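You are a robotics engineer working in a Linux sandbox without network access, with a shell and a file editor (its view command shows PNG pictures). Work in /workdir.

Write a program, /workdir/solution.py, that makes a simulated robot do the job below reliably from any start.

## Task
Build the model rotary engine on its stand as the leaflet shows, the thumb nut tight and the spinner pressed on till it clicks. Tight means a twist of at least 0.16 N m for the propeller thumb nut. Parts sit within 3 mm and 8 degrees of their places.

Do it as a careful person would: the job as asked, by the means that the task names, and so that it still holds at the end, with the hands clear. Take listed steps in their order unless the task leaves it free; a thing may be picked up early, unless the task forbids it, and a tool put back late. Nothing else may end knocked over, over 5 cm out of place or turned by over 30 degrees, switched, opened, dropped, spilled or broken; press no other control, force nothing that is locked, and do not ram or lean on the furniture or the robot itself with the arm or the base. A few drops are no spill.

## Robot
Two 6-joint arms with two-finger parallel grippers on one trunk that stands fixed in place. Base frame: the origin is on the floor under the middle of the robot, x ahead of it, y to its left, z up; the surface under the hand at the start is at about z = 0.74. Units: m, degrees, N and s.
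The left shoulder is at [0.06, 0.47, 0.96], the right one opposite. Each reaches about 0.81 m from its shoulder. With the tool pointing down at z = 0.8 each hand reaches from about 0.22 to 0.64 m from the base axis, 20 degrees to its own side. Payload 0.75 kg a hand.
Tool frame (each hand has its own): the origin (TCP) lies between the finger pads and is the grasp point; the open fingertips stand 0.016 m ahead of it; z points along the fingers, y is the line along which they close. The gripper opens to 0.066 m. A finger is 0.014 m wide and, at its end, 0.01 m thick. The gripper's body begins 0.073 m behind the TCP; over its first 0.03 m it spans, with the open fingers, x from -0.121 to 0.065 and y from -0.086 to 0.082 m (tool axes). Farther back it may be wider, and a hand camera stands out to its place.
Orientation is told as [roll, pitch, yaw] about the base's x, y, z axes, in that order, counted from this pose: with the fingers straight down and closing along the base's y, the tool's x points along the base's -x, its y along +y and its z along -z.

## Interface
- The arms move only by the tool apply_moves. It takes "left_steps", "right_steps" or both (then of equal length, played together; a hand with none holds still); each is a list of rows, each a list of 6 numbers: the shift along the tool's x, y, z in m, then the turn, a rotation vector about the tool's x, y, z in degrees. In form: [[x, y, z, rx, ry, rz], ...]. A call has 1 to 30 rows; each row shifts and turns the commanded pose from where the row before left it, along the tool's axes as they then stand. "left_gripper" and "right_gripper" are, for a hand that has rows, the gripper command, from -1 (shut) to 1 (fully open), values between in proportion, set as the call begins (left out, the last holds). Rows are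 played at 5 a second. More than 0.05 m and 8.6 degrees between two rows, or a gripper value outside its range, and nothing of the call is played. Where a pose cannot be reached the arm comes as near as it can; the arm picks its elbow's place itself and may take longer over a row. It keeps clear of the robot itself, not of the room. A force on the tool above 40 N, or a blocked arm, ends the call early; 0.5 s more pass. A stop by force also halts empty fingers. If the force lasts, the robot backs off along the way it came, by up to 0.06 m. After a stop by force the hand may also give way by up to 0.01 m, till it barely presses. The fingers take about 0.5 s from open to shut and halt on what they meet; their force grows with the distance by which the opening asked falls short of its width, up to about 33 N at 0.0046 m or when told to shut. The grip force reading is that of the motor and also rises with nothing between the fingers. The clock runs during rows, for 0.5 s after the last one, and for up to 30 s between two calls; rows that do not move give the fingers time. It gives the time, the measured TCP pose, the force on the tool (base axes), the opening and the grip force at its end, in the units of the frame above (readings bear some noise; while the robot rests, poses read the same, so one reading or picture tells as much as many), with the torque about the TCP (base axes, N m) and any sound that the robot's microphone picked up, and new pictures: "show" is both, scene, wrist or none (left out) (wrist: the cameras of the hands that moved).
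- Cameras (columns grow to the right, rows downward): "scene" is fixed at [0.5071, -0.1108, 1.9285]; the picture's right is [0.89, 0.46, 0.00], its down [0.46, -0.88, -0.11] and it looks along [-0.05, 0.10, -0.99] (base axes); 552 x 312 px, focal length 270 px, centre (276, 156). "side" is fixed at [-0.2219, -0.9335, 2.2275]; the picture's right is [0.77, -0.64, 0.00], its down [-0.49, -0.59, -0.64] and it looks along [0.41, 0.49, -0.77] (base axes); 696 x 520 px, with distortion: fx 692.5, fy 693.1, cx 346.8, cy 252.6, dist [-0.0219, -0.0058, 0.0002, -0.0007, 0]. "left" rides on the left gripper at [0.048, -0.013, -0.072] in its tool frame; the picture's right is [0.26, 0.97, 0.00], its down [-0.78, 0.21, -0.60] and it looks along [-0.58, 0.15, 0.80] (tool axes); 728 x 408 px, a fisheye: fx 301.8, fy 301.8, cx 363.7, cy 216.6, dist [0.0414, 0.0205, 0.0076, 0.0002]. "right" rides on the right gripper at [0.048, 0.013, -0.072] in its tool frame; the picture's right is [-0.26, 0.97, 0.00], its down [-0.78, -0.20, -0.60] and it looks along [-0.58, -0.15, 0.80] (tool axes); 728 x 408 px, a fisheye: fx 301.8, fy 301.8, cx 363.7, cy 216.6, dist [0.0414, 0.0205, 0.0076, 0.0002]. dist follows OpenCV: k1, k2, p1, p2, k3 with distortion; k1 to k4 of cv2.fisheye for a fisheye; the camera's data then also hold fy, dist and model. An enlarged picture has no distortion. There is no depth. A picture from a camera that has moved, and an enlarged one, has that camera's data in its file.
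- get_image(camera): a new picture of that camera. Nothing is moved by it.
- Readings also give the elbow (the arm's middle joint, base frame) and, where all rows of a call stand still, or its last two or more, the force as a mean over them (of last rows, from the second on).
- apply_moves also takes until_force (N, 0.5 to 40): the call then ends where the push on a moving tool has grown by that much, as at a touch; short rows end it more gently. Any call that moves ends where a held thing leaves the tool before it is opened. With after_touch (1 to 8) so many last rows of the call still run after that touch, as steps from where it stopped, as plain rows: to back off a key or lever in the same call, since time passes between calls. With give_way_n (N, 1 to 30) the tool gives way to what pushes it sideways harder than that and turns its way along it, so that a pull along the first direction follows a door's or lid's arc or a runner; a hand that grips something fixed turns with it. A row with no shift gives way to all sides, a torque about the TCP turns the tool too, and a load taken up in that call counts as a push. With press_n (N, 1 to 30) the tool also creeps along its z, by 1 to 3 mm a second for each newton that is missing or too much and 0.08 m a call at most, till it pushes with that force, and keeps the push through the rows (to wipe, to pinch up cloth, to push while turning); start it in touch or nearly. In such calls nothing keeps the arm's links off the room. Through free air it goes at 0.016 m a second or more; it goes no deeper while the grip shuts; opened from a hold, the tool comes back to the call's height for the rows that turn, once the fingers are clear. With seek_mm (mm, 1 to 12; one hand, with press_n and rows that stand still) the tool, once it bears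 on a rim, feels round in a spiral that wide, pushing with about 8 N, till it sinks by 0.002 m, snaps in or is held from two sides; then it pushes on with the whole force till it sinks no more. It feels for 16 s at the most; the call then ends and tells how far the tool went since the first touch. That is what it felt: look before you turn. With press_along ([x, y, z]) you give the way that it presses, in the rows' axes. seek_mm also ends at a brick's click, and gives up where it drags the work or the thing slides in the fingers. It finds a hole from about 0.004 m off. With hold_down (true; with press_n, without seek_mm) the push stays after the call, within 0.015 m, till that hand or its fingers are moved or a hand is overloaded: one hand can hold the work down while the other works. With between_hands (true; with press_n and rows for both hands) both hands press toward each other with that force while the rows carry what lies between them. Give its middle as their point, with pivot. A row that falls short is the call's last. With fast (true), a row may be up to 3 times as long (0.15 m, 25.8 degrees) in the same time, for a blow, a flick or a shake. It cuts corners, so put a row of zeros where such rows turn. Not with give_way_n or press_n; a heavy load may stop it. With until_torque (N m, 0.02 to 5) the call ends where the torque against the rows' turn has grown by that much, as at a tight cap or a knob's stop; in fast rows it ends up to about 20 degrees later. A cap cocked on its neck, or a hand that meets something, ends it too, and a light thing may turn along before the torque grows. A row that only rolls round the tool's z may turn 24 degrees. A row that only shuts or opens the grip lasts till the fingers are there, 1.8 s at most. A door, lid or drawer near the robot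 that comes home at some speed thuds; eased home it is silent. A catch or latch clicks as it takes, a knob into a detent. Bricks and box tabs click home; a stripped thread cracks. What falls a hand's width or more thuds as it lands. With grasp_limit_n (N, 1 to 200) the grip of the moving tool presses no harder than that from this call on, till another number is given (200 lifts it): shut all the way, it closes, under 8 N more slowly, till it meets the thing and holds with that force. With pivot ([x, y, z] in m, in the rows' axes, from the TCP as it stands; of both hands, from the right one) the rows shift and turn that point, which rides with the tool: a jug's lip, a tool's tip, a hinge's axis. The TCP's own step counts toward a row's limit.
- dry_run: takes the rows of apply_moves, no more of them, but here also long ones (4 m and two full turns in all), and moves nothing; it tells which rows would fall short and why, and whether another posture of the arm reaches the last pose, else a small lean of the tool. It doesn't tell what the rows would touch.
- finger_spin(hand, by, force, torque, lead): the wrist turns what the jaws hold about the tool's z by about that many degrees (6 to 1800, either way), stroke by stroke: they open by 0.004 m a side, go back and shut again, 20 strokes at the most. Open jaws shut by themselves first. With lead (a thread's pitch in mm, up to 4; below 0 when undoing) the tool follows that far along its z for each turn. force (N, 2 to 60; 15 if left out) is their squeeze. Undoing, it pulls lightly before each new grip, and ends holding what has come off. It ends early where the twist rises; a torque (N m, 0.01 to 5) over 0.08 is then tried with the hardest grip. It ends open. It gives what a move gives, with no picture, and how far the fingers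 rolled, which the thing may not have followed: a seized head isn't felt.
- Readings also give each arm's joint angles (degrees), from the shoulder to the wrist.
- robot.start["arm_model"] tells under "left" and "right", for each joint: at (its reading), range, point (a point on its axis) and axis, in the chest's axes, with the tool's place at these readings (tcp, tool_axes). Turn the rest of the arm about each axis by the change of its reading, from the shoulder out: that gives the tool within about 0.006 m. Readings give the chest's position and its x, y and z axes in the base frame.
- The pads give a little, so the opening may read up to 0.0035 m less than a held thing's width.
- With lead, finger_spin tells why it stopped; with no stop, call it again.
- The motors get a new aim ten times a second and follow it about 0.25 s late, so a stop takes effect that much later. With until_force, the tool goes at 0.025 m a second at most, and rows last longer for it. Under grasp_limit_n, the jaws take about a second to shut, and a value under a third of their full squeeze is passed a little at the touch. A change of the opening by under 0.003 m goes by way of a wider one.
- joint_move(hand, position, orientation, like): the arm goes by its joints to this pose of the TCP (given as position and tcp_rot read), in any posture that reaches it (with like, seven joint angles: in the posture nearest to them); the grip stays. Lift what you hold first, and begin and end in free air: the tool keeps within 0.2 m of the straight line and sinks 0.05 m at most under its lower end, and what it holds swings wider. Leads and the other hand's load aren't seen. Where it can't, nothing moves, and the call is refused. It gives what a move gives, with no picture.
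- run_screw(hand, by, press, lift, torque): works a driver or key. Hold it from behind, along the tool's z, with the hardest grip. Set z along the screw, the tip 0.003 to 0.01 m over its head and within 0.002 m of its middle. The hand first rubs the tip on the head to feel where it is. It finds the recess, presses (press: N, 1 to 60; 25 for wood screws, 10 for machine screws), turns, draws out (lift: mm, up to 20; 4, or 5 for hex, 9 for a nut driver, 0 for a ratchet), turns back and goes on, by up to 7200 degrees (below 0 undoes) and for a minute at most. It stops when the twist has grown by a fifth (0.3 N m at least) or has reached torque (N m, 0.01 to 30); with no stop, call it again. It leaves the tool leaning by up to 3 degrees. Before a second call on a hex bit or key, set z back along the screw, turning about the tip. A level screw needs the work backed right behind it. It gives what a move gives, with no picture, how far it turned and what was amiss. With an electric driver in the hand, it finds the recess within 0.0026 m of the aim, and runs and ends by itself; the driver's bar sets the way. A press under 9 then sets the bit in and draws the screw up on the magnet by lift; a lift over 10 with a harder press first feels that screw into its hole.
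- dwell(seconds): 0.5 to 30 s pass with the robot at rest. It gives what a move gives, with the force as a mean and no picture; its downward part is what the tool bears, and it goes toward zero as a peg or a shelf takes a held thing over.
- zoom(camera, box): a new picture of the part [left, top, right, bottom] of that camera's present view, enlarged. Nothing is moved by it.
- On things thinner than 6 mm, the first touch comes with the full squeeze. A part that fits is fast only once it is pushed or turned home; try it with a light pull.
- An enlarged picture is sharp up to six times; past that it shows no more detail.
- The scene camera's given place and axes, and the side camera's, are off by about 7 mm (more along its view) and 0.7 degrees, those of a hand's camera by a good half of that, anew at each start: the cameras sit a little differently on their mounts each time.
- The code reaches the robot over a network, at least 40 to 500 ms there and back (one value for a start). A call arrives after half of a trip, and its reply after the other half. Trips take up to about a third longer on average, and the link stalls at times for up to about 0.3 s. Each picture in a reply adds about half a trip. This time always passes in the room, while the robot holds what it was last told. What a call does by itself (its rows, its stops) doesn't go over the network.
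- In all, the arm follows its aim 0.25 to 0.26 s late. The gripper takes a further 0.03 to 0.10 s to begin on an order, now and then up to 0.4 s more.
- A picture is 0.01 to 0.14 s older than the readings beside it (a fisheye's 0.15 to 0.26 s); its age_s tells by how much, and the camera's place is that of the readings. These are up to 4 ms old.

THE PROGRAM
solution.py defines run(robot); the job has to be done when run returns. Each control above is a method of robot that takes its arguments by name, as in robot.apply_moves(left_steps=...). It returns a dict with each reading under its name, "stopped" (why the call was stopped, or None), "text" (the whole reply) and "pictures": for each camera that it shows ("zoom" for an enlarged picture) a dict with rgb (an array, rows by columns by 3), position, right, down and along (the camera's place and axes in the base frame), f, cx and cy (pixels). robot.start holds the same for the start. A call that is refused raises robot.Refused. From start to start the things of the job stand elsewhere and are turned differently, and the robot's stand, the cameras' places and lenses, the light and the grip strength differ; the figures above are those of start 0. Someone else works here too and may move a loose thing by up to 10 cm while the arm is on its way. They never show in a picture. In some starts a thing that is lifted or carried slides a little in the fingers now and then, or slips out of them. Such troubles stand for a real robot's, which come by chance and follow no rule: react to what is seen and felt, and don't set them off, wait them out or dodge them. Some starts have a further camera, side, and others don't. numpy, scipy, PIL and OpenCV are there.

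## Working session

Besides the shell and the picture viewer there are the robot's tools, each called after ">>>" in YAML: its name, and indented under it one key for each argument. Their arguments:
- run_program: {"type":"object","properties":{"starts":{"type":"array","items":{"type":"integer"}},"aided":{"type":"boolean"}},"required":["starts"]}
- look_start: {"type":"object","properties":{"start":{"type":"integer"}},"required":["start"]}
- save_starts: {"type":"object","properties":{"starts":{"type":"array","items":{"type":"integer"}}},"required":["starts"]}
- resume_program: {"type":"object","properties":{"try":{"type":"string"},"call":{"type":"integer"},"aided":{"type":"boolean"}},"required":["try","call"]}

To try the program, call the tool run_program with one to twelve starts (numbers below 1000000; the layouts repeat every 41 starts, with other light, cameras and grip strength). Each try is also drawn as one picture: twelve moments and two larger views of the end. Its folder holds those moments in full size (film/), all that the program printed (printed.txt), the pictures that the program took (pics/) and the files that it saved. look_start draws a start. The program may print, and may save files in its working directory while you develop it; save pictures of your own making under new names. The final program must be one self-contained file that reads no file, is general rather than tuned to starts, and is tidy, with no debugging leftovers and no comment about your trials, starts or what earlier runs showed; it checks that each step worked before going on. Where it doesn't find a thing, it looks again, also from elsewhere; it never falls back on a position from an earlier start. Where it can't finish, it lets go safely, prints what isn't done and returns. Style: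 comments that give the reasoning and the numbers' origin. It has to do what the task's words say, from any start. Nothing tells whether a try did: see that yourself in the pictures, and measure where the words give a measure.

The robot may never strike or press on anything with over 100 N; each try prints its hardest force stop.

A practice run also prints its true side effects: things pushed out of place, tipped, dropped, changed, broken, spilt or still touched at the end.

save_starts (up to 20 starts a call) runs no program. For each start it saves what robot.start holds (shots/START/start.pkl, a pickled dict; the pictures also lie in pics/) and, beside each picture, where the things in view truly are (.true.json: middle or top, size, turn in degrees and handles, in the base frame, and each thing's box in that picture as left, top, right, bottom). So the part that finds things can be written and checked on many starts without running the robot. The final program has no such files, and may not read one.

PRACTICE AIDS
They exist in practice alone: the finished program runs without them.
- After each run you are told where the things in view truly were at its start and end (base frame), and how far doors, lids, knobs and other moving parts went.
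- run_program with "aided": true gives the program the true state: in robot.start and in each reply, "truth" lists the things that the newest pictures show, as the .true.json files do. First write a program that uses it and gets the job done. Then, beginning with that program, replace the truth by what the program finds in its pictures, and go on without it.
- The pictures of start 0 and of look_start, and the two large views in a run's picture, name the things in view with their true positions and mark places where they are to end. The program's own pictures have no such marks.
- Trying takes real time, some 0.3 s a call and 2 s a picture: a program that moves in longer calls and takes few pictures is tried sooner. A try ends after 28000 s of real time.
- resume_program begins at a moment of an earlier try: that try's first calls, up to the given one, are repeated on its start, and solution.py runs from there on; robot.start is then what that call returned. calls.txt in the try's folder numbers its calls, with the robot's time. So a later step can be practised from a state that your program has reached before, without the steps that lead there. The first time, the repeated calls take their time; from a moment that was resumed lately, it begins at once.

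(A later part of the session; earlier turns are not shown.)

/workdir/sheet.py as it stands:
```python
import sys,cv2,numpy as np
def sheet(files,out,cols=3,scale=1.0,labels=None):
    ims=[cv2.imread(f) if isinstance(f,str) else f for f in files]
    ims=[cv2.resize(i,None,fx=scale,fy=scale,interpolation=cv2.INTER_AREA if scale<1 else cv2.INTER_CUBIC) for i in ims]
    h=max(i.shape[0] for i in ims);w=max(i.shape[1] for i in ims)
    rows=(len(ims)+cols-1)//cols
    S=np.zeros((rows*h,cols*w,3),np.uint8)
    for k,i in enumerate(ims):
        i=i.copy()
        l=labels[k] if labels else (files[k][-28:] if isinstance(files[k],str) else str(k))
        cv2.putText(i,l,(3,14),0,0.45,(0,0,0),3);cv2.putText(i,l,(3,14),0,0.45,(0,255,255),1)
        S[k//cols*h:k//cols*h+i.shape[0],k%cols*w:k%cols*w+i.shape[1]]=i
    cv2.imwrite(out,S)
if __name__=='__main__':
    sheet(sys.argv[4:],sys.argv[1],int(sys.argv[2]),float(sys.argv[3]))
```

View /workdir/v/a.png

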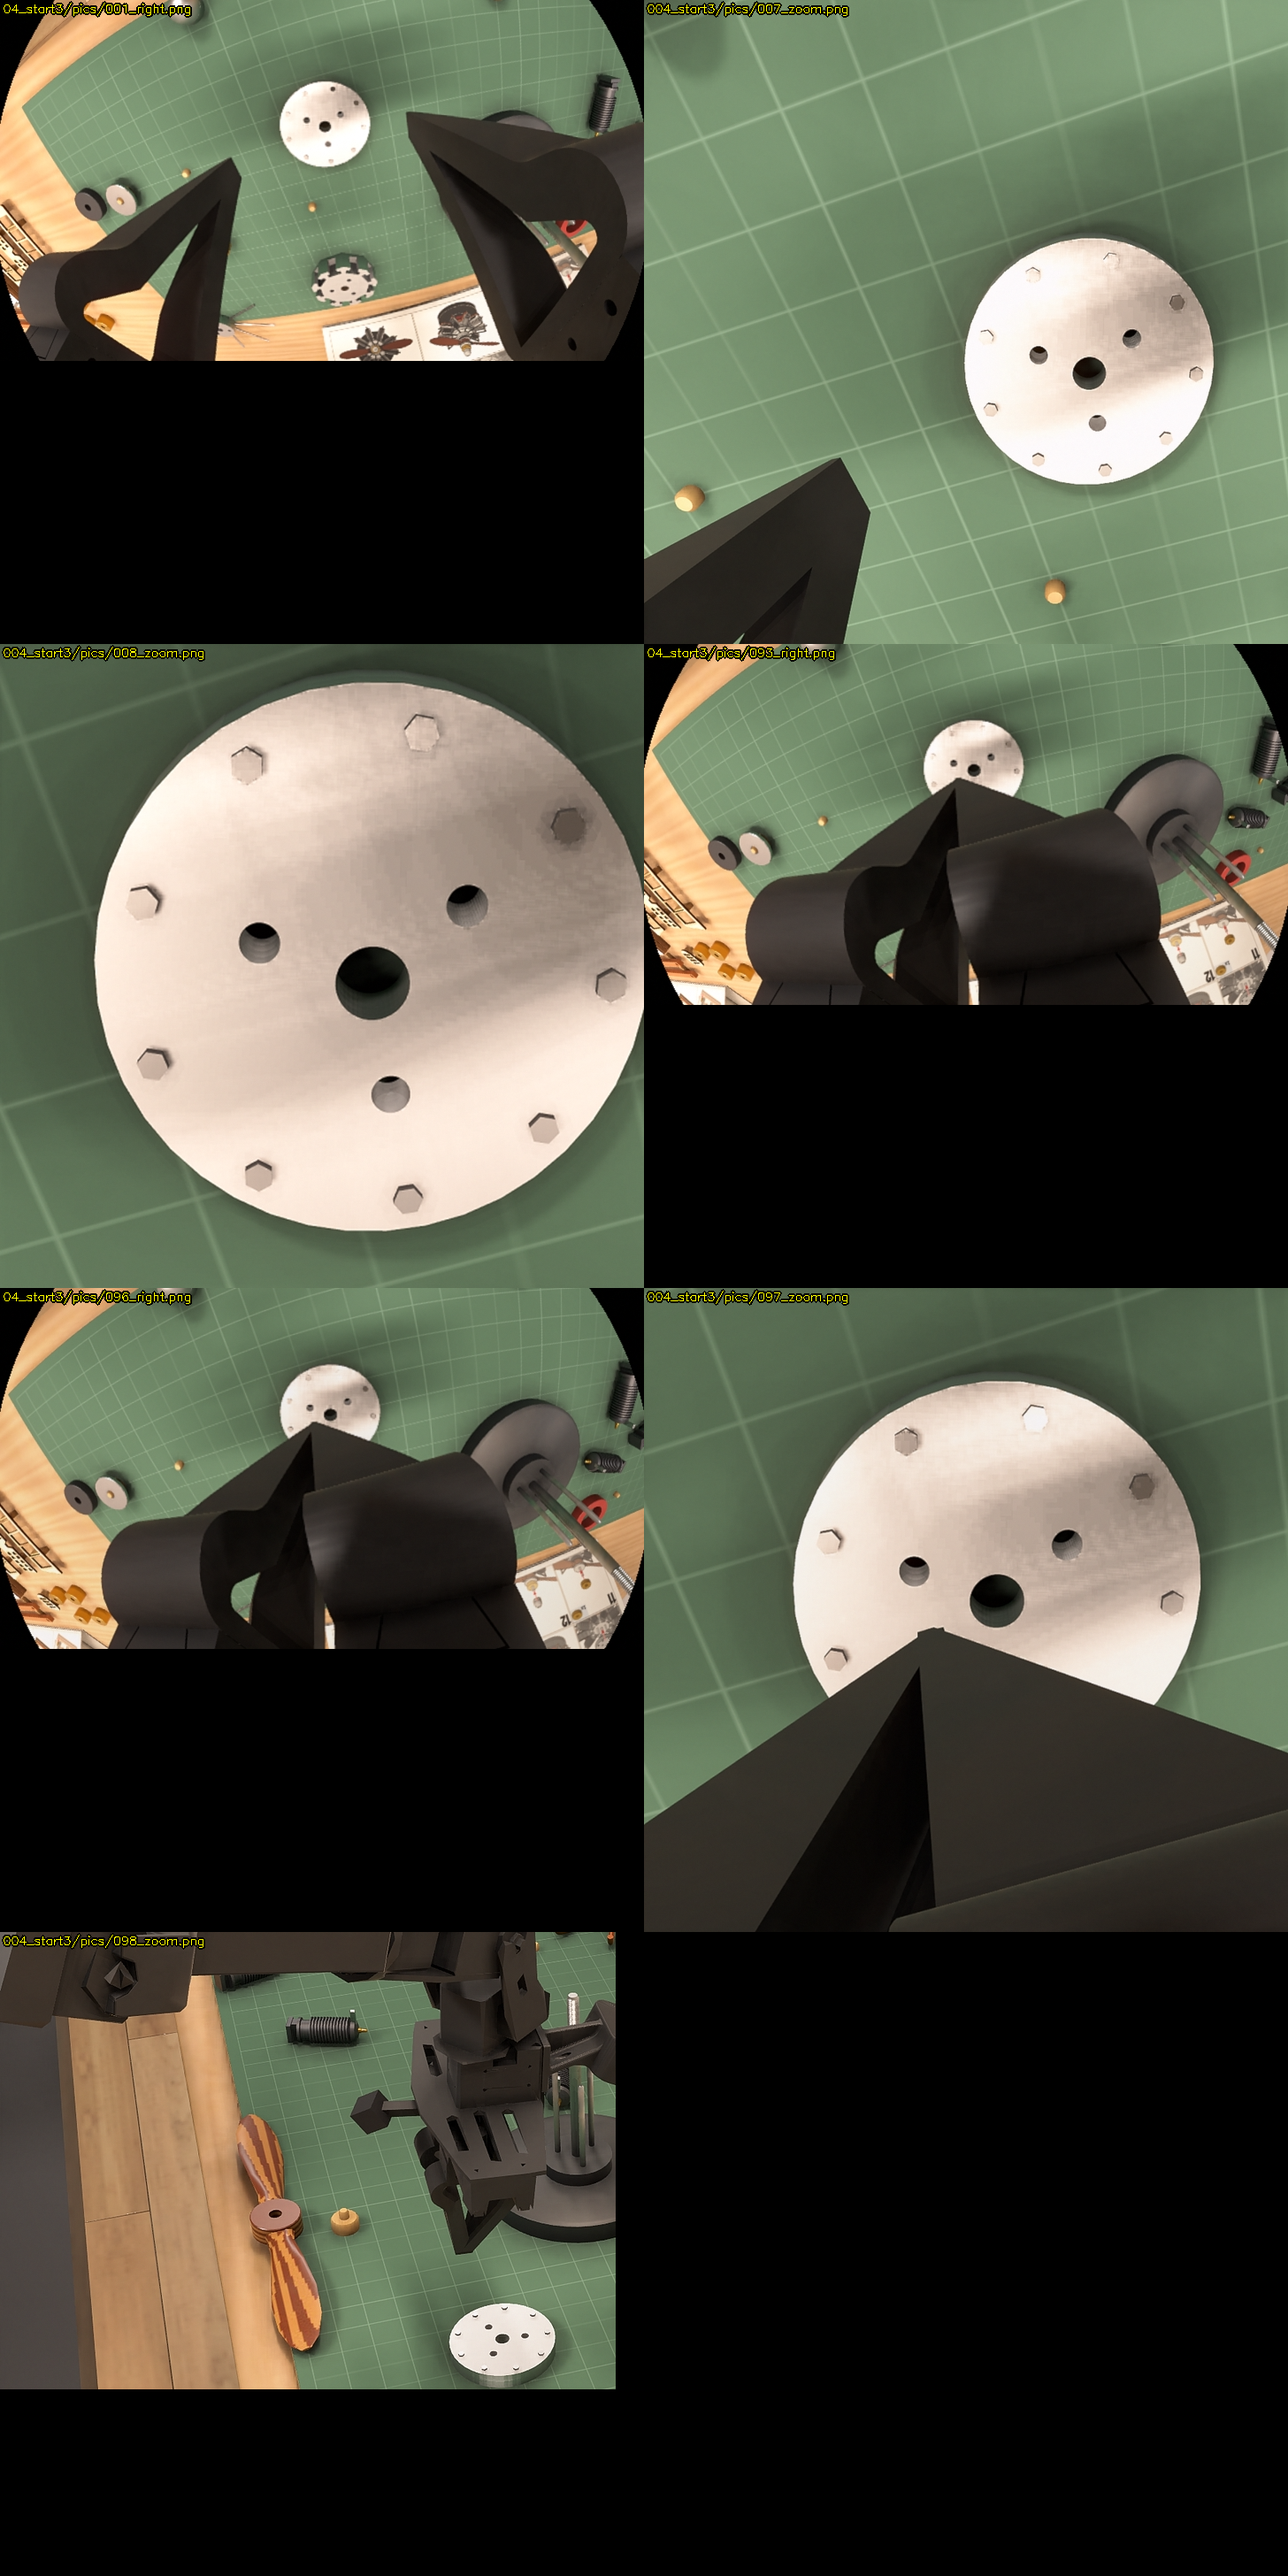

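```bash
cd /workdir; df -h . | tail -1; mkdir -p src; cat > src/a_geom.py <<'E'
import cv2
import numpy as np
from scipy.spatial.transform import Rotation

MM = 0.001
DEG = np.pi / 180
X, Y, Z = np.eye(3)


# ---------------------------------------------------------------- poses and cameras

def pose(position=(0, 0, 0), axes=None):
    """A 4 x 4 matrix from a position and a 3 x 3 matrix whose columns are the axes."""
    T = np.eye(4)
    T[:3, 3] = position
    if axes is not None:
        T[:3, :3] = axes
    return T


def turn(vector):
    """The 3 x 3 matrix of a rotation vector."""
    return cv2.Rodrigues(np.asarray(vector, float).reshape(3))[0]


def turn_of(R):
    """The rotation vector of a pose or a 3 x 3 matrix."""
    return Rotation.from_matrix(R[:3, :3]).as_rotvec()


def spun(vector):
    """The pose that only turns."""
    return pose(axes=turn(vector))


def inv(T):
    return pose(-T[:3, :3].T @ T[:3, 3], T[:3, :3].T)


def apply(T, points):
    return np.asarray(points) @ T[:3, :3].T + T[:3, 3]


def shifted(T, by):
    """The pose moved along the outer frame's axes."""
    return pose(T[:3, 3] + by, T[:3, :3])


def gap(A, B):
    """What takes pose A to pose B: the shift and the rotation vector, in the outer frame."""
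    return np.r_[B[:3, 3] - A[:3, 3], turn_of(B[:3, :3] @ A[:3, :3].T)]


def nudged(T, by):
    """The pose moved by a gap."""
    return pose(T[:3, 3] + by[:3], turn(by[3:]) @ T[:3, :3])


def norm(v):
    return np.linalg.norm(v, axis=-1)


def unit(v):
    v = np.asarray(v, float)
    return v / np.maximum(norm(v), 1e-12)[..., None]


def wrap(angle, period=2 * np.pi):
    return (angle + period / 2) % period - period / 2


def heading(T):
    """The direction of a pose's x axis, seen from above."""
    return np.arctan2(T[1, 0], T[0, 0])


def radial(angle):
    return np.stack([np.cos(angle), np.sin(angle), np.zeros_like(angle)], -1)


def camera_pose(picture):
    """The pose that a picture's data give; its axes are the picture's right, down and along."""
    u, _, vt = np.linalg.svd(np.column_stack([picture[k] for k in ('right', 'down', 'along')]))
    return pose(picture['position'], u @ vt)


def to_pixels(picture, points):
    """Where points in a camera's frame lie in its whole picture, with the lens's distortion."""
    p = np.asarray(points, float).reshape(-1, 3)
    r = np.maximum(np.hypot(p[:, 0], p[:, 1]), 1e-9)
    if picture.get('model') == 'fisheye':
        t = np.arctan2(r, p[:, 2])
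        k = picture['dist']
        scale = t * (1 + k[0] * t ** 2 + k[1] * t ** 4 + k[2] * t ** 6 + k[3] * t ** 8) / r
    else:
        scale = 1 / np.maximum(p[:, 2], 1e-3)
        if picture.get('model') == 'radial':
            s = np.minimum(r * scale, 1.5) ** 2
            scale = scale * (1 + picture['dist'][0] * s + picture['dist'][1] * s ** 2)
    return p[:, :2] * scale[:, None] * picture['f'] + [picture['cx'], picture['cy']]
E
cat > dev.py <<'E'
"""dev helpers: recording wrapper, simple open-loop moves"""
import sys, json, pickle, glob, os
sys.path.insert(0,'/workdir/src')
from a_geom import *
R0=np.diag([-1.,1,-1])
def read_pose(r,h): return pose(r[h+'_position'], Rotation.from_euler('xyz',r[h+'_tcp_rot'],degrees=True).as_matrix()@R0)
def down(p,yaw=0,pitch=0,roll=0): return pose(p,turn(Z*yaw*DEG)@turn(Y*pitch*DEG)@turn(X*roll*DEG)@R0)
def rows_between(A,B,step=0.03,ang=7):
    g=gap(A,B); n=int(max(1,np.ceil(norm(g[:3])/step),np.ceil(norm(g[3:])/DEG/ang)))
    Ts=[nudged(A,g*i/n) for i in range(n+1)]
    return [list((inv(a)@b)[:3,3])+list(turn_of(inv(a)@b)/DEG) for a,b in zip(Ts,Ts[1:])]
class Rig:
    def __init__(s,robot):
        s.robot=robot; s.last=robot.start; s.cmd={h:read_pose(robot.start,h) for h in('left','right')}; s.log=[]; s.base=dict(robot.start['pictures']); s.n=0
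        s.mount={h:inv(s.cmd[h])@camera_pose(s.base[h]) for h in s.cmd}
        pickle.dump(robot.start,open('start.pkl','wb'))
    def rec(s,r,**k):
        e={a:b for a,b in r.items() if a not in('pictures',)}; e.update(k); e['cmd']={h:T.copy() for h,T in s.cmd.items()}
        e['pics']={}
        for c,p in (r.get('pictures') or {}).items():
            s.n+=1; f='im%03d.jpg'%s.n; cv2.imwrite(f,p['rgb'][...,::-1],[1,98,cv2.IMWRITE_JPEG_SAMPLING_FACTOR,cv2.IMWRITE_JPEG_SAMPLING_FACTOR_444]); e['pics'][c]=dict({a:b for a,b in p.items() if a!='rgb'},file=os.path.abspath(f))
        if 'left_position' in r: s.last=r
        e['reading']={a:b for a,b in s.last.items() if a not in('pictures','arm_model')}
        s.log.append(e); pickle.dump(s.log,open('log.pkl','wb')); return r
    def go(s,h,T,grip=None,still=0,step=0.03,**k):
        rows=rows_between(s.cmd[h],T,step)+[[0]*6]*still
        if grip is not None: k[h+'_gripper']=grip
        s.cmd[h]=T
        while rows:
            r=s.robot.apply_moves(**{h+'_steps':rows[:30]},**k); rows=rows[30:]
            if r['stopped']: print('STOP',r['stopped'])
        return s.rec(r,kind='move',hand=h)
    def zoom(s,cam,box,tag=''):
        return s.rec(s.robot.zoom(camera=cam,box=[int(b) for b in box]),kind='zoom',cam=cam,tag=tag)
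    def zoom_at(s,cam,p,rad,tag=''):
        C=read_pose(s.last,cam)@s.mount[cam] if cam in s.cmd else camera_pose(s.base[cam])
        q=apply(inv(C),p); uv=to_pixels(s.base[cam],q)[0]; w=s.base[cam]['f']*rad/norm(q)
        H,W=s.base[cam]['rgb'].shape[:2]
        b=[max(0,uv[0]-w),max(0,uv[1]-w),min(W,uv[0]+w),min(H,uv[1]+w)]
        try: return s.zoom(cam,b,tag)
        except Exception as e: print('zoom failed',tag,b,e)
def load(run):
    L=pickle.load(open(run+'/log.pkl','rb'))
    return L
def pic_of(e,c='zoom'):
    p=dict(e['pics'][c]); p['rgb']=cv2.imread(p['file'])[...,::-1].copy(); return p
E
cat > solution.py <<'E'
import sys; sys.path.insert(0,'/workdir')
from dev import *
def run(robot):
    g=Rig(robot); rng=np.random.default_rng(0)
    g.go('left',down([0.3,0.4,1.05]))
    h='right'; WIDE=[235,0,440,190]
    T=down([0.42,-0.24,0.84]); g.go(h,T,still=2); g.zoom(h,WIDE,'g')
    # small moves back and forth
    for ax in range(6):
        for s in [1,1,1,-1,-1,-1,-1,-1,1,1]:
            d=np.zeros(6); d[ax]=s*(0.004 if ax<3 else 1.0*DEG)
            T=nudged(T,d); g.go(h,T); g.zoom(h,WIDE,'g')
    for i in range(40):
        p=[rng.uniform(0.38,0.56),rng.uniform(-0.33,-0.2),rng.uniform(0.84,0.95)]
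        T=down(p,rng.uniform(-100,100),rng.uniform(-15,15),rng.uniform(-10,10))
        g.go(h,T,still=2); g.zoom(h,WIDE,'g')
E
```

```text
/dev/vda        252G  1.6G   80G   2% /
```

>>> run_program:
  starts: [3]
  aided: true

```text
start 3: the program ran to its end; ended at 238 s after 203 calls; force stops 0; side effects: none; picture: runs/005_start3/film.png
truly, at the start (base frame, m): mounting ring middle [0.601, 0.149, 0.755], turned -103.0 degrees; intake pipe ring middle [0.645, 0.398, 0.757], turned -29.0 degrees; crankcase middle [0.585, -0.149, 0.759], turned -90.0 degrees; finned cylinder middle [0.321, 0.431, 0.763], turned 84.0 degrees; finned cylinder middle [0.319, 0.371, 0.763], turned 20.0 degrees; finned cylinder middle [0.5, 0.21, 0.763], turned 109.0 degrees; finned cylinder middle [0.492, 0.493, 0.749], turned -156.0 degrees; finned cylinder middle [0.374, 0.437, 0.763], turned 71.0 degrees; finned cylinder middle [0.523, 0.14, 0.763], turned -108.0 degrees; finned cylinder middle [0.435, 0.414, 0.763], turned -90.0 degrees; finned cylinder middle [0.45, 0.144, 0.763], turned -5.0 degrees; finned cylinder middle [0.364, 0.26, 0.763], turned -19.0 degrees; crankcase cover middle [0.415, -0.125, 0.754], turned 114.0 degrees; push rod ring middle [0.649, -0.344, 0.756], turned -44.0 degrees; propeller boss middle [0.415, -0.386, 0.754], turned 163.0 degrees; wooden propeller middle [0.298, 0.036, 0.756], turned -90.0 degrees
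truly, at the end (base frame, m): mounting ring middle [0.601, 0.149, 0.755], turned -103.0 degrees; intake pipe ring middle [0.645, 0.398, 0.757], turned -29.0 degrees; crankcase middle [0.585, -0.149, 0.759], turned -90.0 degrees; finned cylinder middle [0.321, 0.431, 0.763], turned 84.0 degrees; finned cylinder middle [0.319, 0.371, 0.763], turned 20.0 degrees; finned cylinder middle [0.5, 0.21, 0.763], turned 109.0 degrees; finned cylinder middle [0.492, 0.493, 0.749], turned -156.0 degrees; finned cylinder middle [0.374, 0.437, 0.763], turned 71.0 degrees; finned cylinder middle [0.523, 0.14, 0.763], turned -108.0 degrees; finned cylinder middle [0.435, 0.414, 0.763], turned -90.0 degrees; finned cylinder middle [0.45, 0.144, 0.763], turned -5.0 degrees; finned cylinder middle [0.364, 0.26, 0.763], turned -19.0 degrees; crankcase cover middle [0.415, -0.125, 0.754], turned 114.0 degrees; push rod ring middle [0.649, -0.344, 0.756], turned -44.0 degrees; propeller boss middle [0.415, -0.386, 0.754], turned 163.0 degrees; wooden propeller middle [0.298, 0.036, 0.756], turned -90.0 degrees
```

```bash
cd /workdir; cat > src/b_grid.py <<'E'
from a_geom import *

# ---------------------------------------------------------------- enlarged pictures, and the mat's grid

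GRID = 20 * MM          # pitch of the lines printed on the cutting mat


class View:
    """An enlarged picture: a pinhole camera without distortion."""

    def __init__(self, picture):
        self.rgb = picture['rgb']
        self.f, self.centre = picture['f'], np.array([picture['cx'], picture['cy']]) - 0.5
        self.size = np.array(self.rgb.shape[1::-1])
        self.read = camera_pose(picture)
        self._lines = None

    def project(self, points):
        return points[..., :2] / np.maximum(points[..., 2:], 1e-3) * self.f + self.centre

    def rays(self, pixels):
        pixels = np.asarray(pixels, float)
        return np.concatenate([(pixels - self.centre) / self.f, np.ones_like(pixels[..., :1])], -1)

    def inside(self, pixels, margin=0):
        return np.all((pixels >= margin) & (pixels <= self.size - 1 - margin), -1)

    def grid_lines(self, distance):
        """Points on the mat's pale lines, each as its ray and the normal of the plane through the line."""
        if self._lines is None:
            # Work at a scale where a line (under 1 mm wide) is about two pixels wide.
            shrink = min(1.0, 2400 * distance / self.f)
            small = cv2.resize(self.rgb, None, fx=shrink, fy=shrink, interpolation=cv2.INTER_AREA)
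            light = np.log(cv2.GaussianBlur(small.astype(np.float32).mean(2), (0, 0), 1.3) + 8)
            gx, gy = (cv2.Sobel(light, -1, i, 1 - i, scale=1 / 8) for i in (1, 0))
            xx, xy, yy = (cv2.Sobel(light, -1, i, 2 - i, scale=1 / 4) for i in (2, 1, 0))
            bend = (xx + yy) / 2 - np.hypot((xx - yy) / 2, xy)
            across = np.arctan2(2 * xy, xx - yy) / 2 + np.pi / 2
            nx, ny = np.cos(across), np.sin(across)
            offset = -(gx * nx + gy * ny) / np.minimum(bend, -1e-6)
            mat = cv2.erode(is_mat(cv2.blur(small, (3, 3))).astype(np.uint8), np.ones((7, 7), np.uint8)) > 0
            ridge = mat & (bend < -0.004) & (np.abs(offset) < 0.55) & (np.abs(xx + yy - bend) < -0.3 * bend)
            _, label, stats, _ = cv2.connectedComponentsWithStats(ridge.astype(np.uint8))
            v, u = np.nonzero(ridge & (stats[label, cv2.CC_STAT_AREA] >= 7))
            keep = slice(None, None, max(1, len(u) // 2500))
            v, u = v[keep], u[keep]
            normal = np.c_[nx[v, u], ny[v, u]]
            rays = self.rays((np.c_[u, v] + offset[v, u, None] * normal + 0.5) / shrink - 0.5)
            along = np.c_[-normal[:, 1], normal[:, 0], np.zeros(len(u))]
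            self._lines = rays, unit(np.cross(rays, along)), self.f * shrink
        return self._lines


def is_mat(rgb):
    """The mat is green under any of the colour casts; no part and nothing else on the bench is."""
    r, g, b = np.moveaxis(rgb.astype(np.float32), -1, 0)
    return (g > 1.04 * r + 2) & (g > 1.04 * b + 2)


def grid_equations(view, C):
    """Gauss-Newton terms that pull camera pose C (in the mat's frame) onto the grid; misses in pixels."""
    rays, planes, f = view.grid_lines(C[2, 3])
    d, n = rays @ C[:3, :3].T, planes @ C[:3, :3].T
    axis = (np.abs(n[:, 0]) < np.abs(n[:, 1])).astype(int)      # the coordinate that a line holds fixed
    i = np.arange(len(d))
    depth = -C[2, 3] / np.minimum(d[:, 2], -1e-3)
    arm = d * depth[:, None]
    miss = wrap((arm + C[:3, 3])[i, axis], GRID)
    slope = np.eye(3)[axis] - Z * (d[i, axis] / np.minimum(d[:, 2], -1e-3))[:, None]
    scale = f / depth / norm(slope)
    good = (np.abs(n[i, 1 - axis]) < 0.2) & (d[:, 2] < -0.35 * norm(d))
    J = np.c_[slope, np.cross(arm, slope)] * scale[:, None]
    return J[good], (miss * scale)[good], axis[good]


def fit_grid(view, C, spread=0.25):
    """The camera's pose over the mat, from a guess C that may be several degrees off.

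    The lines' directions give the orientation, their spacing the height and their phase the place,
    up to whole squares: the place nearest to the guess is taken. Returns None without a clear grid.
    """
    rays, planes, _ = view.grid_lines(C[2, 3])
    if len(rays) < 150:
        return None
    R = C[:3, :3]
    for width in (0.2, 0.15, 0.1, 0.07, 0.05, 0.04, 0.04):
        n = planes @ R.T
        along = np.eye(3)[(np.abs(n[:, 0]) > np.abs(n[:, 1])).astype(int)]
        miss, J = np.sum(n * along, 1), np.cross(n, along)
        w = 1 / (1 + (miss / width) ** 2) ** 2
        R = turn(-np.linalg.solve((J.T * w) @ J + 0.1 * np.eye(3), (J.T * w) @ miss)) @ R
    d = rays @ R.T
    good = (np.abs(miss) < 0.08) & (d[:, 2] < -0.5 * norm(d))
    flat = [(d[:, a] / -d[:, 2])[good & (along[:, a] == 0)] for a in (0, 1)]
    if min(map(len, flat)) < 40:
        return None
    heights = C[2, 3] * np.exp(np.arange(-spread, spread, 0.004))
    waves = np.array([np.exp(2j * np.pi / GRID * np.outer(heights, u)).sum(1) for u in flat])
    best = np.argmax(np.abs(waves).sum(0))
    place = C[:2, 3] + wrap(-np.angle(waves[:, best]) / (2 * np.pi) * GRID - C[:2, 3], GRID)
    C = pose([*place, heights[best]], R)
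    for width in (8, 6, 4, 3, 2, 1.5, 1, 0.7, 0.7):
        J, miss, axis = grid_equations(view, C)
        w = 1 / (1 + (miss / width) ** 2) ** 2
        C = nudged(C, -np.linalg.solve((J.T * w) @ J + 1e-3 * np.eye(6), (J.T * w) @ miss))
    hit = np.abs(miss) < 0.8
    if hit.mean() < 0.6 or min(np.sum(hit & (axis == a)) for a in (0, 1)) < 40:
        return None
    view.grid_quality = hit.mean(), hit.sum(), np.median(np.abs(miss)), np.sqrt(np.diag(np.linalg.inv((J.T * w) @ J)))
    return C
E
cat > an1.py <<'E'
from dev import *
from b_grid import *
import time
L=load('runs/005_start3'); st=pickle.load(open('runs/005_start3/start.pkl','rb'))
M=pose([0,0,0.749]); out=[]
np.set_printoptions(precision=2,suppress=True,linewidth=200)
for e in L:
    if e['kind']!='zoom': continue
    v=View(pic_of(e)); t=time.time(); C=fit_grid(v,inv(M)@v.read); t=time.time()-t
    if C is None: print('none',len(v._lines[0])); continue
    C=M@C; g=gap(v.read,C); q=v.grid_quality
    out.append((e,C,v.read))
    if len(out)<22 or len(out)>85: print(g[:3]/MM,g[3:]/DEG,'%.2f %d %.2f'%q[:3],np.round(q[3][:3]/MM,2),'%.2fs'%t,np.array(e['reading']['right_joint angles'])[[0,1,3,4,5,6]])
pickle.dump(out,open('an1.pkl','wb')); print(len(out),v.f)
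E
python3 an1.py
```

```text
[-11.55 -10.79   2.36] [ 2.63  3.62 -1.61] 0.90 3557 0.21 [0.17 0.21 0.06] 0.09s [32.7 23.8 99.   0.5 56.5 32.5]
[-11.79 -11.2    2.16] [ 2.76  3.66 -1.67] 0.89 3328 0.21 [0.18 0.22 0.06] 0.05s [32.4 24.5 98.9  0.5 56.4 32.3]
[-11.53 -11.36   2.12] [ 2.7   3.63 -1.63] 0.89 3383 0.21 [0.18 0.21 0.06] 0.05s [32.2 25.  98.2  0.5 56.6 32. ]
[-11.76 -10.76   2.12] [ 2.75  3.6  -1.63] 0.90 3325 0.22 [0.18 0.22 0.06] 0.05s [31.9 25.5 97.4  0.5 56.9 31.8]
[-11.47 -11.26   2.2 ] [ 2.74  3.61 -1.62] 0.89 3353 0.22 [0.18 0.22 0.06] 0.06s [31.8 25.5 97.3  0.5 57.  31.7]
[-11.28 -11.38   2.14] [ 2.84  3.68 -1.68] 0.89 3167 0.21 [0.19 0.22 0.06] 0.05s [32.2 25.6 98.2  0.5 56.6 32. ]
[-11.54 -11.29   2.45] [ 2.78  3.65 -1.74] 0.89 3045 0.20 [0.19 0.22 0.06] 0.05s [32.4 25.6 99.   0.5 56.2 32.2]
[-10.93 -11.28   2.33] [ 2.81  3.73 -1.85] 0.90 3027 0.20 [0.19 0.21 0.05] 0.05s [ 32.8  25.5 100.1   0.5  55.6  32.4]
[-11.16 -11.38   2.19] [ 2.75  3.74 -1.85] 0.90 3020 0.22 [0.2  0.21 0.06] 0.05s [ 33.1  25.  100.9   0.5  55.4  32.7]
[-11.25 -11.2    2.1 ] [ 2.74  3.75 -1.84] 0.91 3086 0.22 [0.2  0.21 0.06] 0.05s [ 33.1  25.  101.    0.5  55.3  32.7]
[-11.32 -11.04   2.19] [ 2.77  3.69 -1.8 ] 0.90 3122 0.22 [0.19 0.21 0.06] 0.05s [ 32.8  24.9 100.2   0.6  55.6  32.5]
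[-11.51 -11.3    2.23] [ 2.72  3.68 -1.74] 0.90 3208 0.21 [0.18 0.22 0.06] 0.05s [32.9 24.9 99.5  0.6 55.9 32.6]
[-11.42 -11.12   2.26] [ 2.61  3.69 -1.69] 0.89 3219 0.22 [0.19 0.24 0.06] 0.05s [33.4 24.9 98.9  0.6 56.1 33. ]
[-11.63 -10.33   2.21] [ 2.34  3.6  -1.64] 0.87 3259 0.20 [0.17 0.2  0.05] 0.05s [33.8 25.  98.2  0.6 56.5 33.5]
[-11.62 -10.24   2.24] [ 2.33  3.6  -1.64] 0.88 3332 0.20 [0.17 0.2  0.05] 0.05s [33.8 25.  98.2  0.6 56.5 33.5]
[-11.37 -10.92   2.27] [ 2.56  3.67 -1.64] 0.88 3252 0.22 [0.18 0.22 0.06] 0.05s [33.2 25.  98.5  0.6 56.3 32.9]
[-11.55 -11.12   2.21] [ 2.69  3.63 -1.67] 0.90 3315 0.20 [0.18 0.22 0.06] 0.05s [32.7 25.  98.8  0.6 56.2 32.4]
[-11.44 -11.52   2.12] [ 2.84  3.61 -1.73] 0.90 3156 0.20 [0.19 0.22 0.05] 0.05s [32.1 25.  99.5  0.6 55.9 31.9]
[-11.51 -11.38   2.  ] [ 2.87  3.59 -1.77] 0.89 2994 0.18 [0.2  0.21 0.05] 0.04s [ 31.8  24.9 100.1   0.6  55.7  31.6]
[-11.54 -11.47   1.98] [ 2.88  3.59 -1.78] 0.90 3084 0.19 [0.19 0.21 0.05] 0.05s [ 31.9  24.9 100.2   0.6  55.7  31.6]
[-11.51 -11.61   1.67] [ 2.78  3.73 -1.77] 0.90 3170 0.21 [0.19 0.21 0.05] 0.05s [ 32.4  24.9 100.2   0.6  55.7  32.1]
[-11.77 -11.18   1.74] [ 3.03  2.7  -0.77] 0.93 4094 0.14 [0.14 0.13 0.09] 0.06s [17.3 32.6 80.6 10.5 53.  12. ]
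[8.85 5.47 0.51] [ 2.34  3.12 -1.84] 0.91 3264 0.18 [0.13 0.17 0.08] 0.05s [ 29.9  22.1 103.3  -5.2  39.7  68. ]
[ 20.26 -11.76  -2.96] [ 3.47  1.57 -0.89] 0.96 2758 0.14 [0.16 0.21 0.13] 0.06s [  4.2  17.4  93.3   5.8  66.  154.8]
[  3.14 -16.08  -2.59] [ 2.8   2.78 -0.67] 0.92 2294 0.06 [0.24 0.26 0.07] 0.06s [ 21.3  28.2  72.1  -7.5  68.1 127.4]
[ 5.02 -8.6  -2.27] [ 2.73  2.14 -1.43] 0.98 2196 0.11 [0.19 0.22 0.17] 0.04s [  9.9  24.1  94.3   1.2  46.3 -23.9]
[-13.98   8.81  -0.17] [3.61 2.56 0.23] 0.97 2709 0.13 [0.25 0.28 0.1 ] 0.09s [  9.   41.3  52.3   5.5  91.3 -18.1]
[  6.58 -13.64   0.98] [ 4.09  2.23 -1.31] 0.97 2481 0.15 [0.25 0.5  0.06] 0.05s [ 8.3 30.8 87.5  4.3 63.8 36.5]
[ 6.17  5.56 -0.07] [ 2.65  2.99 -1.07] 0.96 2868 0.08 [0.19 0.17 0.08] 0.06s [22.8 28.7 78.9 -6.7 61.1 75.5]
[ 6.62  5.42 -0.38] [ 2.59  2.87 -1.61] 0.91 4480 0.12 [0.16 0.21 0.11] 0.13s [ 20.5   4.3 110.8 -12.4  47.1  78.5]
[ 2.66  7.02 -0.8 ] [ 3.44  1.37 -0.68] 0.97 2654 0.11 [0.17 0.2  0.11] 0.08s [  3.4  30.3  81.3  15.5  62.2 123.1]
[ 20.88 -13.68  -4.45] [ 2.96  2.34 -0.84] 0.91 2801 0.12 [0.21 0.22 0.06] 0.07s [ 16.5  21.   84.4  -1.1  65.6 167.6]
[ 8.09  7.06 -0.42] [ 1.57  2.95 -2.24] 0.97 3854 0.12 [0.1  0.11 0.09] 0.06s [ 29.   21.2 103.6 -14.8  39.4  60.6]
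[-14.23 -14.96   0.73] [ 4.34  2.45 -0.22] 0.96 4569 0.16 [0.25 0.41 0.08] 0.12s [ 8.8 29.4 68.7  2.1 87.  19. ]
[6.57 8.02 1.81] [ 2.67  3.27 -1.15] 0.89 2224 0.09 [0.19 0.22 0.07] 0.06s [27.8 12.8 99.  -1.1 65.6 66.6]
[-13.64   6.34   0.24] [ 3.15  2.22 -0.98] 0.95 3416 0.09 [0.19 0.24 0.05] 0.07s [ 11.2  13.4 100.3   6.8  51.5  80.1]
[  8.73 -10.83   1.89] [ 2.99  2.78 -0.9 ] 0.97 2424 0.13 [0.17 0.2  0.1 ] 0.04s [22.2 23.1 95.6 15.  48.  16.5]
101 873.7
```

```bash
cd /workdir; cat > an2.py <<'E'
from dev import *
from b_grid import *
out=pickle.load(open('an1.pkl','rb')); M=pose([0,0,0.749])
np.set_printoptions(precision=2,suppress=True,linewidth=200)
ims=[]
for k in (0,13,90,97):
    e,C,_=out[k]; v=View(pic_of(e)); C=inv(M)@C
    J,miss,axis=grid_equations(v,C)
    rays,planes,f=v.grid_lines(C[2,3]); d=rays@C[:3,:3].T; P=C[:3,3]-d*(C[2,3]/d[:,2])[:,None]; n=planes@C[:3,:3].T
    ax=(np.abs(n[:,0])<np.abs(n[:,1])).astype(int)
    for a in (0,1):
        u=P[ax==a,a]; idx=np.round(u/GRID); r=(u-idx*GRID)/MM
        print(k,a,[(int(i),round(float(np.median(r[idx==i])),2)) for i in np.unique(idx) if (idx==i).sum()>25])
    im=v.rgb[...,::-1].copy(); px=v.project(rays)
    r=wrap(P[np.arange(len(P)),ax],GRID)/MM
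    for p,m in zip(px,r): cv2.circle(im,tuple(np.int32(p)),1,(0,0,255) if abs(m)>0.3 else ((255,0,0) if m>0.05 else (0,255,255) if m<-0.05 else (255,255,255)),-1)
    ims.append(im)
from sheet import sheet; sheet(ims[:2],'v/a.png',2)
E
python3 an2.py
```

```text
0 0 [(16, -0.01), (17, -0.03), (18, -0.03), (19, 0.01), (20, 0.52), (21, 0.03), (22, 0.04), (23, 0.11)]
0 1 [(-16, -0.0), (-15, -0.05), (-14, 0.0), (-13, 0.12), (-12, 0.25), (-11, -0.21), (-10, -0.09), (-9, -6.26)]
13 0 [(16, -0.02), (17, -0.02), (18, -0.03), (19, 0.02), (20, 0.51), (21, 0.04), (22, 0.0), (23, 0.05)]
13 1 [(-15, -0.06), (-14, 0.0), (-13, 0.12), (-12, 0.24), (-11, -0.28), (-10, -0.17), (-9, 0.04)]
90 0 [(23, -0.02), (24, 0.0), (25, 0.01), (26, 0.01), (27, 0.01), (28, 0.0), (29, 0.0), (30, -0.04), (31, -0.02)]
90 1 [(-19, -0.1), (-18, 0.04), (-17, 0.2), (-16, 0.12), (-15, -0.3), (-14, -0.12), (-13, 0.04), (-12, 0.22)]
97 0 [(21, 0.05), (22, -0.01), (23, -0.01), (24, -0.01), (25, -0.0), (26, 0.01), (27, 0.0), (28, 0.02), (29, -0.01), (30, -0.08)]
97 1 [(-20, -0.12), (-19, -0.0), (-18, 0.14), (-17, 0.1), (-16, -0.3), (-15, -0.05)]
```

View /workdir/v/a.png

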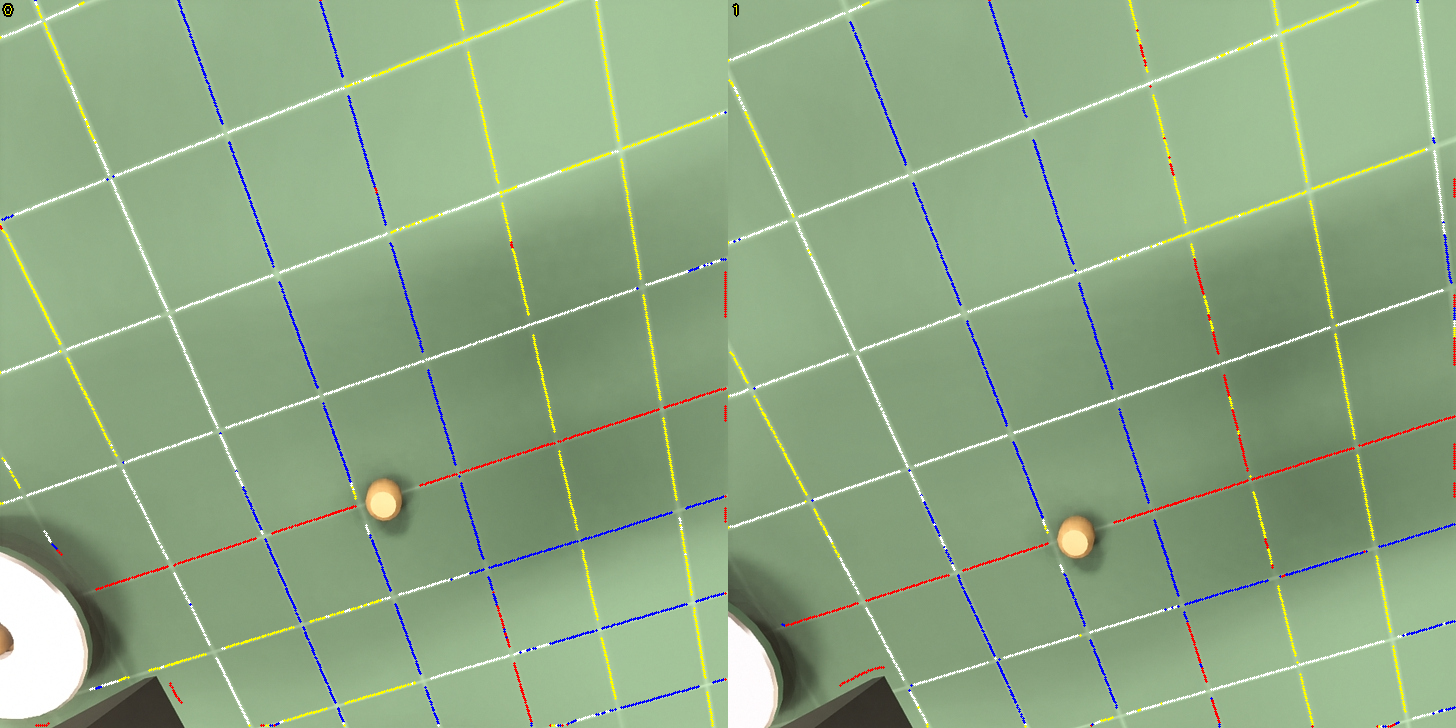

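```bash
cd /workdir; python3 - <<'E'
s=open('src/b_grid.py').read()
a=s.index('def grid_equations'); b=s.index('def fit_grid')
s=s[:a]+'''def grid_terms(view, C, width):
    """Normal equations (H, g) that pull camera pose C, in the mat's frame, onto the grid, and the share that fits.

    The lines are straight and parallel, but printed up to half a millimetre off their pitch, so each
    line gets an offset of its own. width is the miss, in pixels, beyond which a point counts for little.
    """
    rays, planes, f = view.grid_lines(C[2, 3])
    d, n = rays @ C[:3, :3].T, planes @ C[:3, :3].T
    good = (np.abs(n[:, :2]).min(1) < 0.2) & (d[:, 2] < -0.35 * norm(d))
    d, n = d[good], n[good]
    axis = (np.abs(n[:, 0]) < np.abs(n[:, 1])).astype(int)      # the coordinate that a line holds fixed
    i = np.arange(len(d))
    depth = -C[2, 3] / d[:, 2]
    arm = d * depth[:, None]
    place = (arm + C[:3, 3])[i, axis]
    slope = np.eye(3)[axis] - Z * (d[i, axis] / d[:, 2])[:, None]
    scale = f / depth / norm(slope)
    J = np.c_[slope, np.cross(arm, slope)] * scale[:, None]
    miss = wrap(place, GRID)
    names, line = np.unique(2 * np.round(place / GRID) + axis, return_inverse=True)
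    offset = np.clip([np.median(miss[line == k]) for k in range(len(names))], -0.7 * MM, 0.7 * MM)
    left = (miss - offset[line]) * scale
    w = 1 / (1 + (left / width) ** 2) ** 2
    own = np.eye(len(names))[line] * scale[:, None]
    link, firm = (J.T * w) @ own, w @ own ** 2 + 1 / (0.3 * MM) ** 2
    H = (J.T * w) @ J - (link / firm) @ link.T
    g = (J.T * w) @ (miss * scale) - (link / firm) @ (own.T @ (w * miss * scale))
    hit = np.abs(left) < 0.7
    return H, g, hit.mean() * (min(np.sum(hit & (axis == a)) for a in (0, 1)) >= 40)


'''+s[b:]
a=s.index('    for width in (8, 6')
s=s[:a]+'''    for width in (6, 4, 3, 2, 1.5, 1, 0.7, 0.5, 0.5):
        H, g, share = grid_terms(view, C, width)
        C = nudged(C, -np.linalg.solve(H + 1e-3 * np.eye(6), g))
    view.grid_quality = share, np.sqrt(np.diag(np.linalg.inv(H + 1e-3 * np.eye(6))))
    return C if share > 0.6 else None
'''
open('src/b_grid.py','w').write(s)
s=open('an1.py').read().replace("'%.2f %d %.2f'%q[:3],np.round(q[3][:3]/MM,2)","'%.2f'%q[0],np.round(q[1][3:]/DEG,2)").replace("len(out)<22 or len(out)>85","len(out)<32")
open('an1.py','w').write(s)
E
python3 an1.py
cat > an3.py <<'E'
from dev import *
out=pickle.load(open('an1.pkl','rb')); st=pickle.load(open('runs/005_start3/start.pkl','rb'))
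np.set_printoptions(precision=2,suppress=True,linewidth=200)
m=st['arm_model']['right']; J=[0,1,3,4,5,6]
at=np.array(m['at'])[J]*DEG; P=np.array(m['point'])[J]+st['chest position']; A=unit(np.array(m['axis'])[J]); 
u,_,vt=np.linalg.svd(np.array(m['tool_axes']).T); T0=pose(np.array(m['tcp'])+st['chest position'],u@vt)
def fk(q):
    T=np.eye(4)
    for a,p,d in zip(A,P,q-at):
        R=turn(a*d); T=T@pose(p-R@p,R)
    return T@T0
mount=inv(read_pose(st,'right'))@camera_pose(st['pictures']['right']); print(mount)
for e,C,Rd in out[::8]:
    r=e['reading']; q=np.array(r['right_joint angles'])[J]*DEG; g=gap(fk(q),read_pose(r,'right')); g2=gap(read_pose(r,'right')@mount,Rd)
    print(g[:3]/MM,g[3:]/DEG,g2[:3]/MM,g2[3:]/DEG,r['chest position'],r['chest axes'][0])
E
python3 an3.py
```

```text
[-12.09  -9.14   1.91] [ 2.11  3.45 -1.66] 0.98 [0.08 0.08 0.01] 0.11s [32.7 23.8 99.   0.5 56.5 32.5]
[-12.34  -9.25   1.72] [ 2.14  3.47 -1.71] 0.98 [0.1  0.09 0.01] 0.10s [32.4 24.5 98.9  0.5 56.4 32.3]
[-12.1   -9.72   1.74] [ 2.17  3.45 -1.68] 0.97 [0.09 0.08 0.01] 0.11s [32.2 25.  98.2  0.5 56.6 32. ]
[-12.36  -8.99   1.8 ] [ 2.18  3.41 -1.67] 0.99 [0.09 0.09 0.01] 0.10s [31.9 25.5 97.4  0.5 56.9 31.8]
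[-12.01  -9.47   1.79] [ 2.16  3.44 -1.67] 0.97 [0.09 0.09 0.01] 0.11s [31.8 25.5 97.3  0.5 57.  31.7]
[-11.91  -9.44   1.73] [ 2.2   3.47 -1.72] 0.98 [0.1  0.09 0.01] 0.10s [32.2 25.6 98.2  0.5 56.6 32. ]
[-12.09  -9.23   1.94] [ 2.08  3.46 -1.78] 0.99 [0.1  0.1  0.01] 0.08s [32.4 25.6 99.   0.5 56.2 32.2]
[-11.77  -8.85   1.72] [ 1.97  3.43 -1.86] 0.98 [0.11 0.1  0.02] 0.06s [ 32.8  25.5 100.1   0.5  55.6  32.4]
[-11.98  -9.13   1.65] [ 1.98  3.45 -1.87] 0.97 [0.11 0.1  0.02] 0.06s [ 33.1  25.  100.9   0.5  55.4  32.7]
[-12.06  -8.96   1.55] [ 1.97  3.46 -1.86] 0.98 [0.1  0.1  0.01] 0.06s [ 33.1  25.  101.    0.5  55.3  32.7]
[-12.01  -8.66   1.6 ] [ 1.96  3.46 -1.82] 0.98 [0.1  0.1  0.01] 0.06s [ 32.8  24.9 100.2   0.6  55.6  32.5]
[-12.07  -9.16   1.63] [ 2.    3.49 -1.77] 0.98 [0.1  0.09 0.01] 0.07s [32.9 24.9 99.5  0.6 55.9 32.6]
[-12.07  -9.16   2.  ] [ 1.98  3.49 -1.73] 0.98 [0.1  0.09 0.01] 0.06s [33.4 24.9 98.9  0.6 56.1 33. ]
[-12.06  -9.27   1.98] [ 2.01  3.47 -1.69] 0.99 [0.09 0.09 0.01] 0.07s [33.8 25.  98.2  0.6 56.5 33.5]
[-12.04  -9.22   2.01] [ 2.    3.47 -1.69] 0.99 [0.09 0.09 0.01] 0.11s [33.8 25.  98.2  0.6 56.5 33.5]
[-11.95  -9.39   2.04] [ 2.07  3.49 -1.69] 0.97 [0.09 0.09 0.01] 0.13s [33.2 25.  98.5  0.6 56.3 32.9]
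[-12.04  -9.32   1.81] [ 2.1   3.46 -1.72] 0.99 [0.1  0.08 0.01] 0.11s [32.7 25.  98.8  0.6 56.2 32.4]
[-11.94  -9.3    1.58] [ 2.1   3.44 -1.77] 0.99 [0.1  0.09 0.01] 0.08s [32.1 25.  99.5  0.6 55.9 31.9]
[-12.08  -9.05   1.58] [ 2.09  3.39 -1.8 ] 0.98 [0.1  0.1  0.01] 0.07s [ 31.8  24.9 100.1   0.6  55.7  31.6]
[-12.11  -9.03   1.51] [ 2.06  3.39 -1.81] 0.98 [0.1  0.1  0.01] 0.07s [ 31.9  24.9 100.2   0.6  55.7  31.6]
[-12.22  -9.26   1.13] [ 1.98  3.49 -1.79] 0.98 [0.1  0.1  0.01] 0.07s [ 32.4  24.9 100.2   0.6  55.7  32.1]
[-12.06  -9.23   1.67] [ 2.01  3.45 -1.81] 0.98 [0.1  0.1  0.01] 0.07s [32.5 24.9 99.9  0.6 56.2 32.2]
[-12.4   -8.87   1.45] [ 2.03  3.48 -1.78] 0.98 [0.1  0.09 0.01] 0.10s [32.5 24.9 99.7  0.6 56.8 32.2]
[-12.47  -8.92   1.28] [ 2.05  3.46 -1.78] 0.98 [0.1  0.09 0.01] 0.10s [32.5 24.8 99.6  0.6 57.5 32.2]
[-11.98  -9.14   1.4 ] [ 2.04  3.48 -1.77] 0.98 [0.1  0.09 0.01] 0.09s [32.5 24.8 99.5  0.6 57.3 32.2]
[-12.32  -9.33   1.71] [ 1.99  3.59 -1.75] 0.99 [0.1  0.09 0.01] 0.09s [32.5 24.8 99.5  0.6 56.7 32.2]
[-12.02  -9.04   1.51] [ 2.05  3.47 -1.76] 0.98 [0.1  0.09 0.01] 0.10s [32.5 24.7 99.4  0.6 56.1 32.2]
[-12.01  -9.22   1.69] [ 2.08  3.43 -1.74] 0.99 [0.1  0.09 0.01] 0.10s [32.5 24.8 99.5  0.6 55.5 32.2]
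[-11.85  -9.41   2.03] [ 2.1   3.43 -1.76] 0.99 [0.1  0.09 0.01] 0.08s [32.5 24.8 99.5  0.6 54.9 32.2]
[-12.06  -9.29   1.75] [ 2.09  3.45 -1.74] 0.99 [0.1  0.09 0.01] 0.11s [32.6 24.8 99.5  0.6 55.  32.2]
[-11.99  -9.16   1.78] [ 2.05  3.47 -1.76] 0.97 [0.1  0.09 0.01] 0.10s [32.6 24.8 99.5  0.6 55.7 32.2]
101 873.7
[[-0.26 -0.77 -0.58  0.05]
 [ 0.97 -0.21 -0.15  0.01]
 [-0.   -0.6   0.8  -0.07]
 [ 0.    0.    0.    1.  ]]
[0.52 0.05 0.05] [ 0.07 -0.09  0.03] [ 0.17 -0.19 -0.35] [-0.09  0.05 -0.02] [-0.0003, -0.0001, 0.9601] [1.0, 0.0, 0.0]
[ 0.4   0.02 -0.35] [ 0.06  0.03 -0.06] [-0.31  0.2  -0.5 ] [-0.06 -0.02  0.05] [-0.0003, -0.0001, 0.9601] [1.0, 0.0, 0.0]
[ 0.17  0.37 -0.03] [-0.02 -0.03 -0.02] [ 0.08 -0.39 -0.16] [-0.04  0.07  0.04] [-0.0003, -0.0001, 0.9601] [1.0, 0.0, 0.0]
[ 0.33  0.36 -0.16] [ 0.04 -0.08  0.08] [0.03 0.07 0.16] [-0.01  0.05 -0.01] [-0.0003, -0.0001, 0.9601] [1.0, 0.0, 0.0]
[ 0.32 -0.42 -0.14] [-0.06  0.11 -0.02] [-0.26 -0.51 -0.73] [ 0.12  0.03 -0.06] [-0.0003, -0.0001, 0.9601] [1.0, 0.0, 0.0]
[-0.15 -0.17 -0.74] [-0.04  0.12  0.04] [ 0.17  0.02 -0.26] [-0.04  0.03 -0.  ] [-0.0003, -0.0001, 0.9601] [1.0, 0.0, 0.0]
[-0.04  0.06 -0.38] [-0.05  0.09  0.03] [-0.13 -0.17 -0.51] [-0.01 -0.04  0.03] [-0.0003, -0.0001, 0.9601] [1.0, 0.0, 0.0]
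[ 0.2   0.08 -0.55] [-0.02  0.04  0.04] [ 0.1   0.04 -0.17] [-0.05 -0.02  0.03] [-0.0003, -0.0001, 0.9601] [1.0, 0.0, 0.0]
[0.48 0.15 0.44] [ 0.03 -0.08 -0.12] [ 0.07  1.34 -0.29] [ 0.18 -0.13  0.1 ] [-0.0003, -0.0001, 0.9601] [1.0, 0.0, 0.0]
[ 0.51 -0.02  0.28] [ 0.03 -0.04  0.05] [-0.5   1.45 -0.29] [ 0.11 -0.07 -0.04] [-0.0003, -0.0001, 0.9601] [1.0, 0.0, 0.0]
[-0.02  0.48 -0.49] [-0.    0.12  0.  ] [-0.19  1.38  0.27] [ 0.14 -0.15  0.02] [-0.0003, -0.0001, 0.9601] [1.0, 0.0, 0.0]
[ 0.29  0.06 -0.2 ] [-0.01  0.    0.04] [-0.72  1.18 -0.18] [0.18 0.01 0.03] [-0.0003, -0.0001, 0.9601] [1.0, 0.0, 0.0]
[ 0.48 -0.03 -0.26] [ 0.02  0.06 -0.11] [-0.12 -0.01 -0.45] [-0.01  0.02  0.07] [-0.0003, -0.0001, 0.9601] [1.0, 0.0, 0.0]
```

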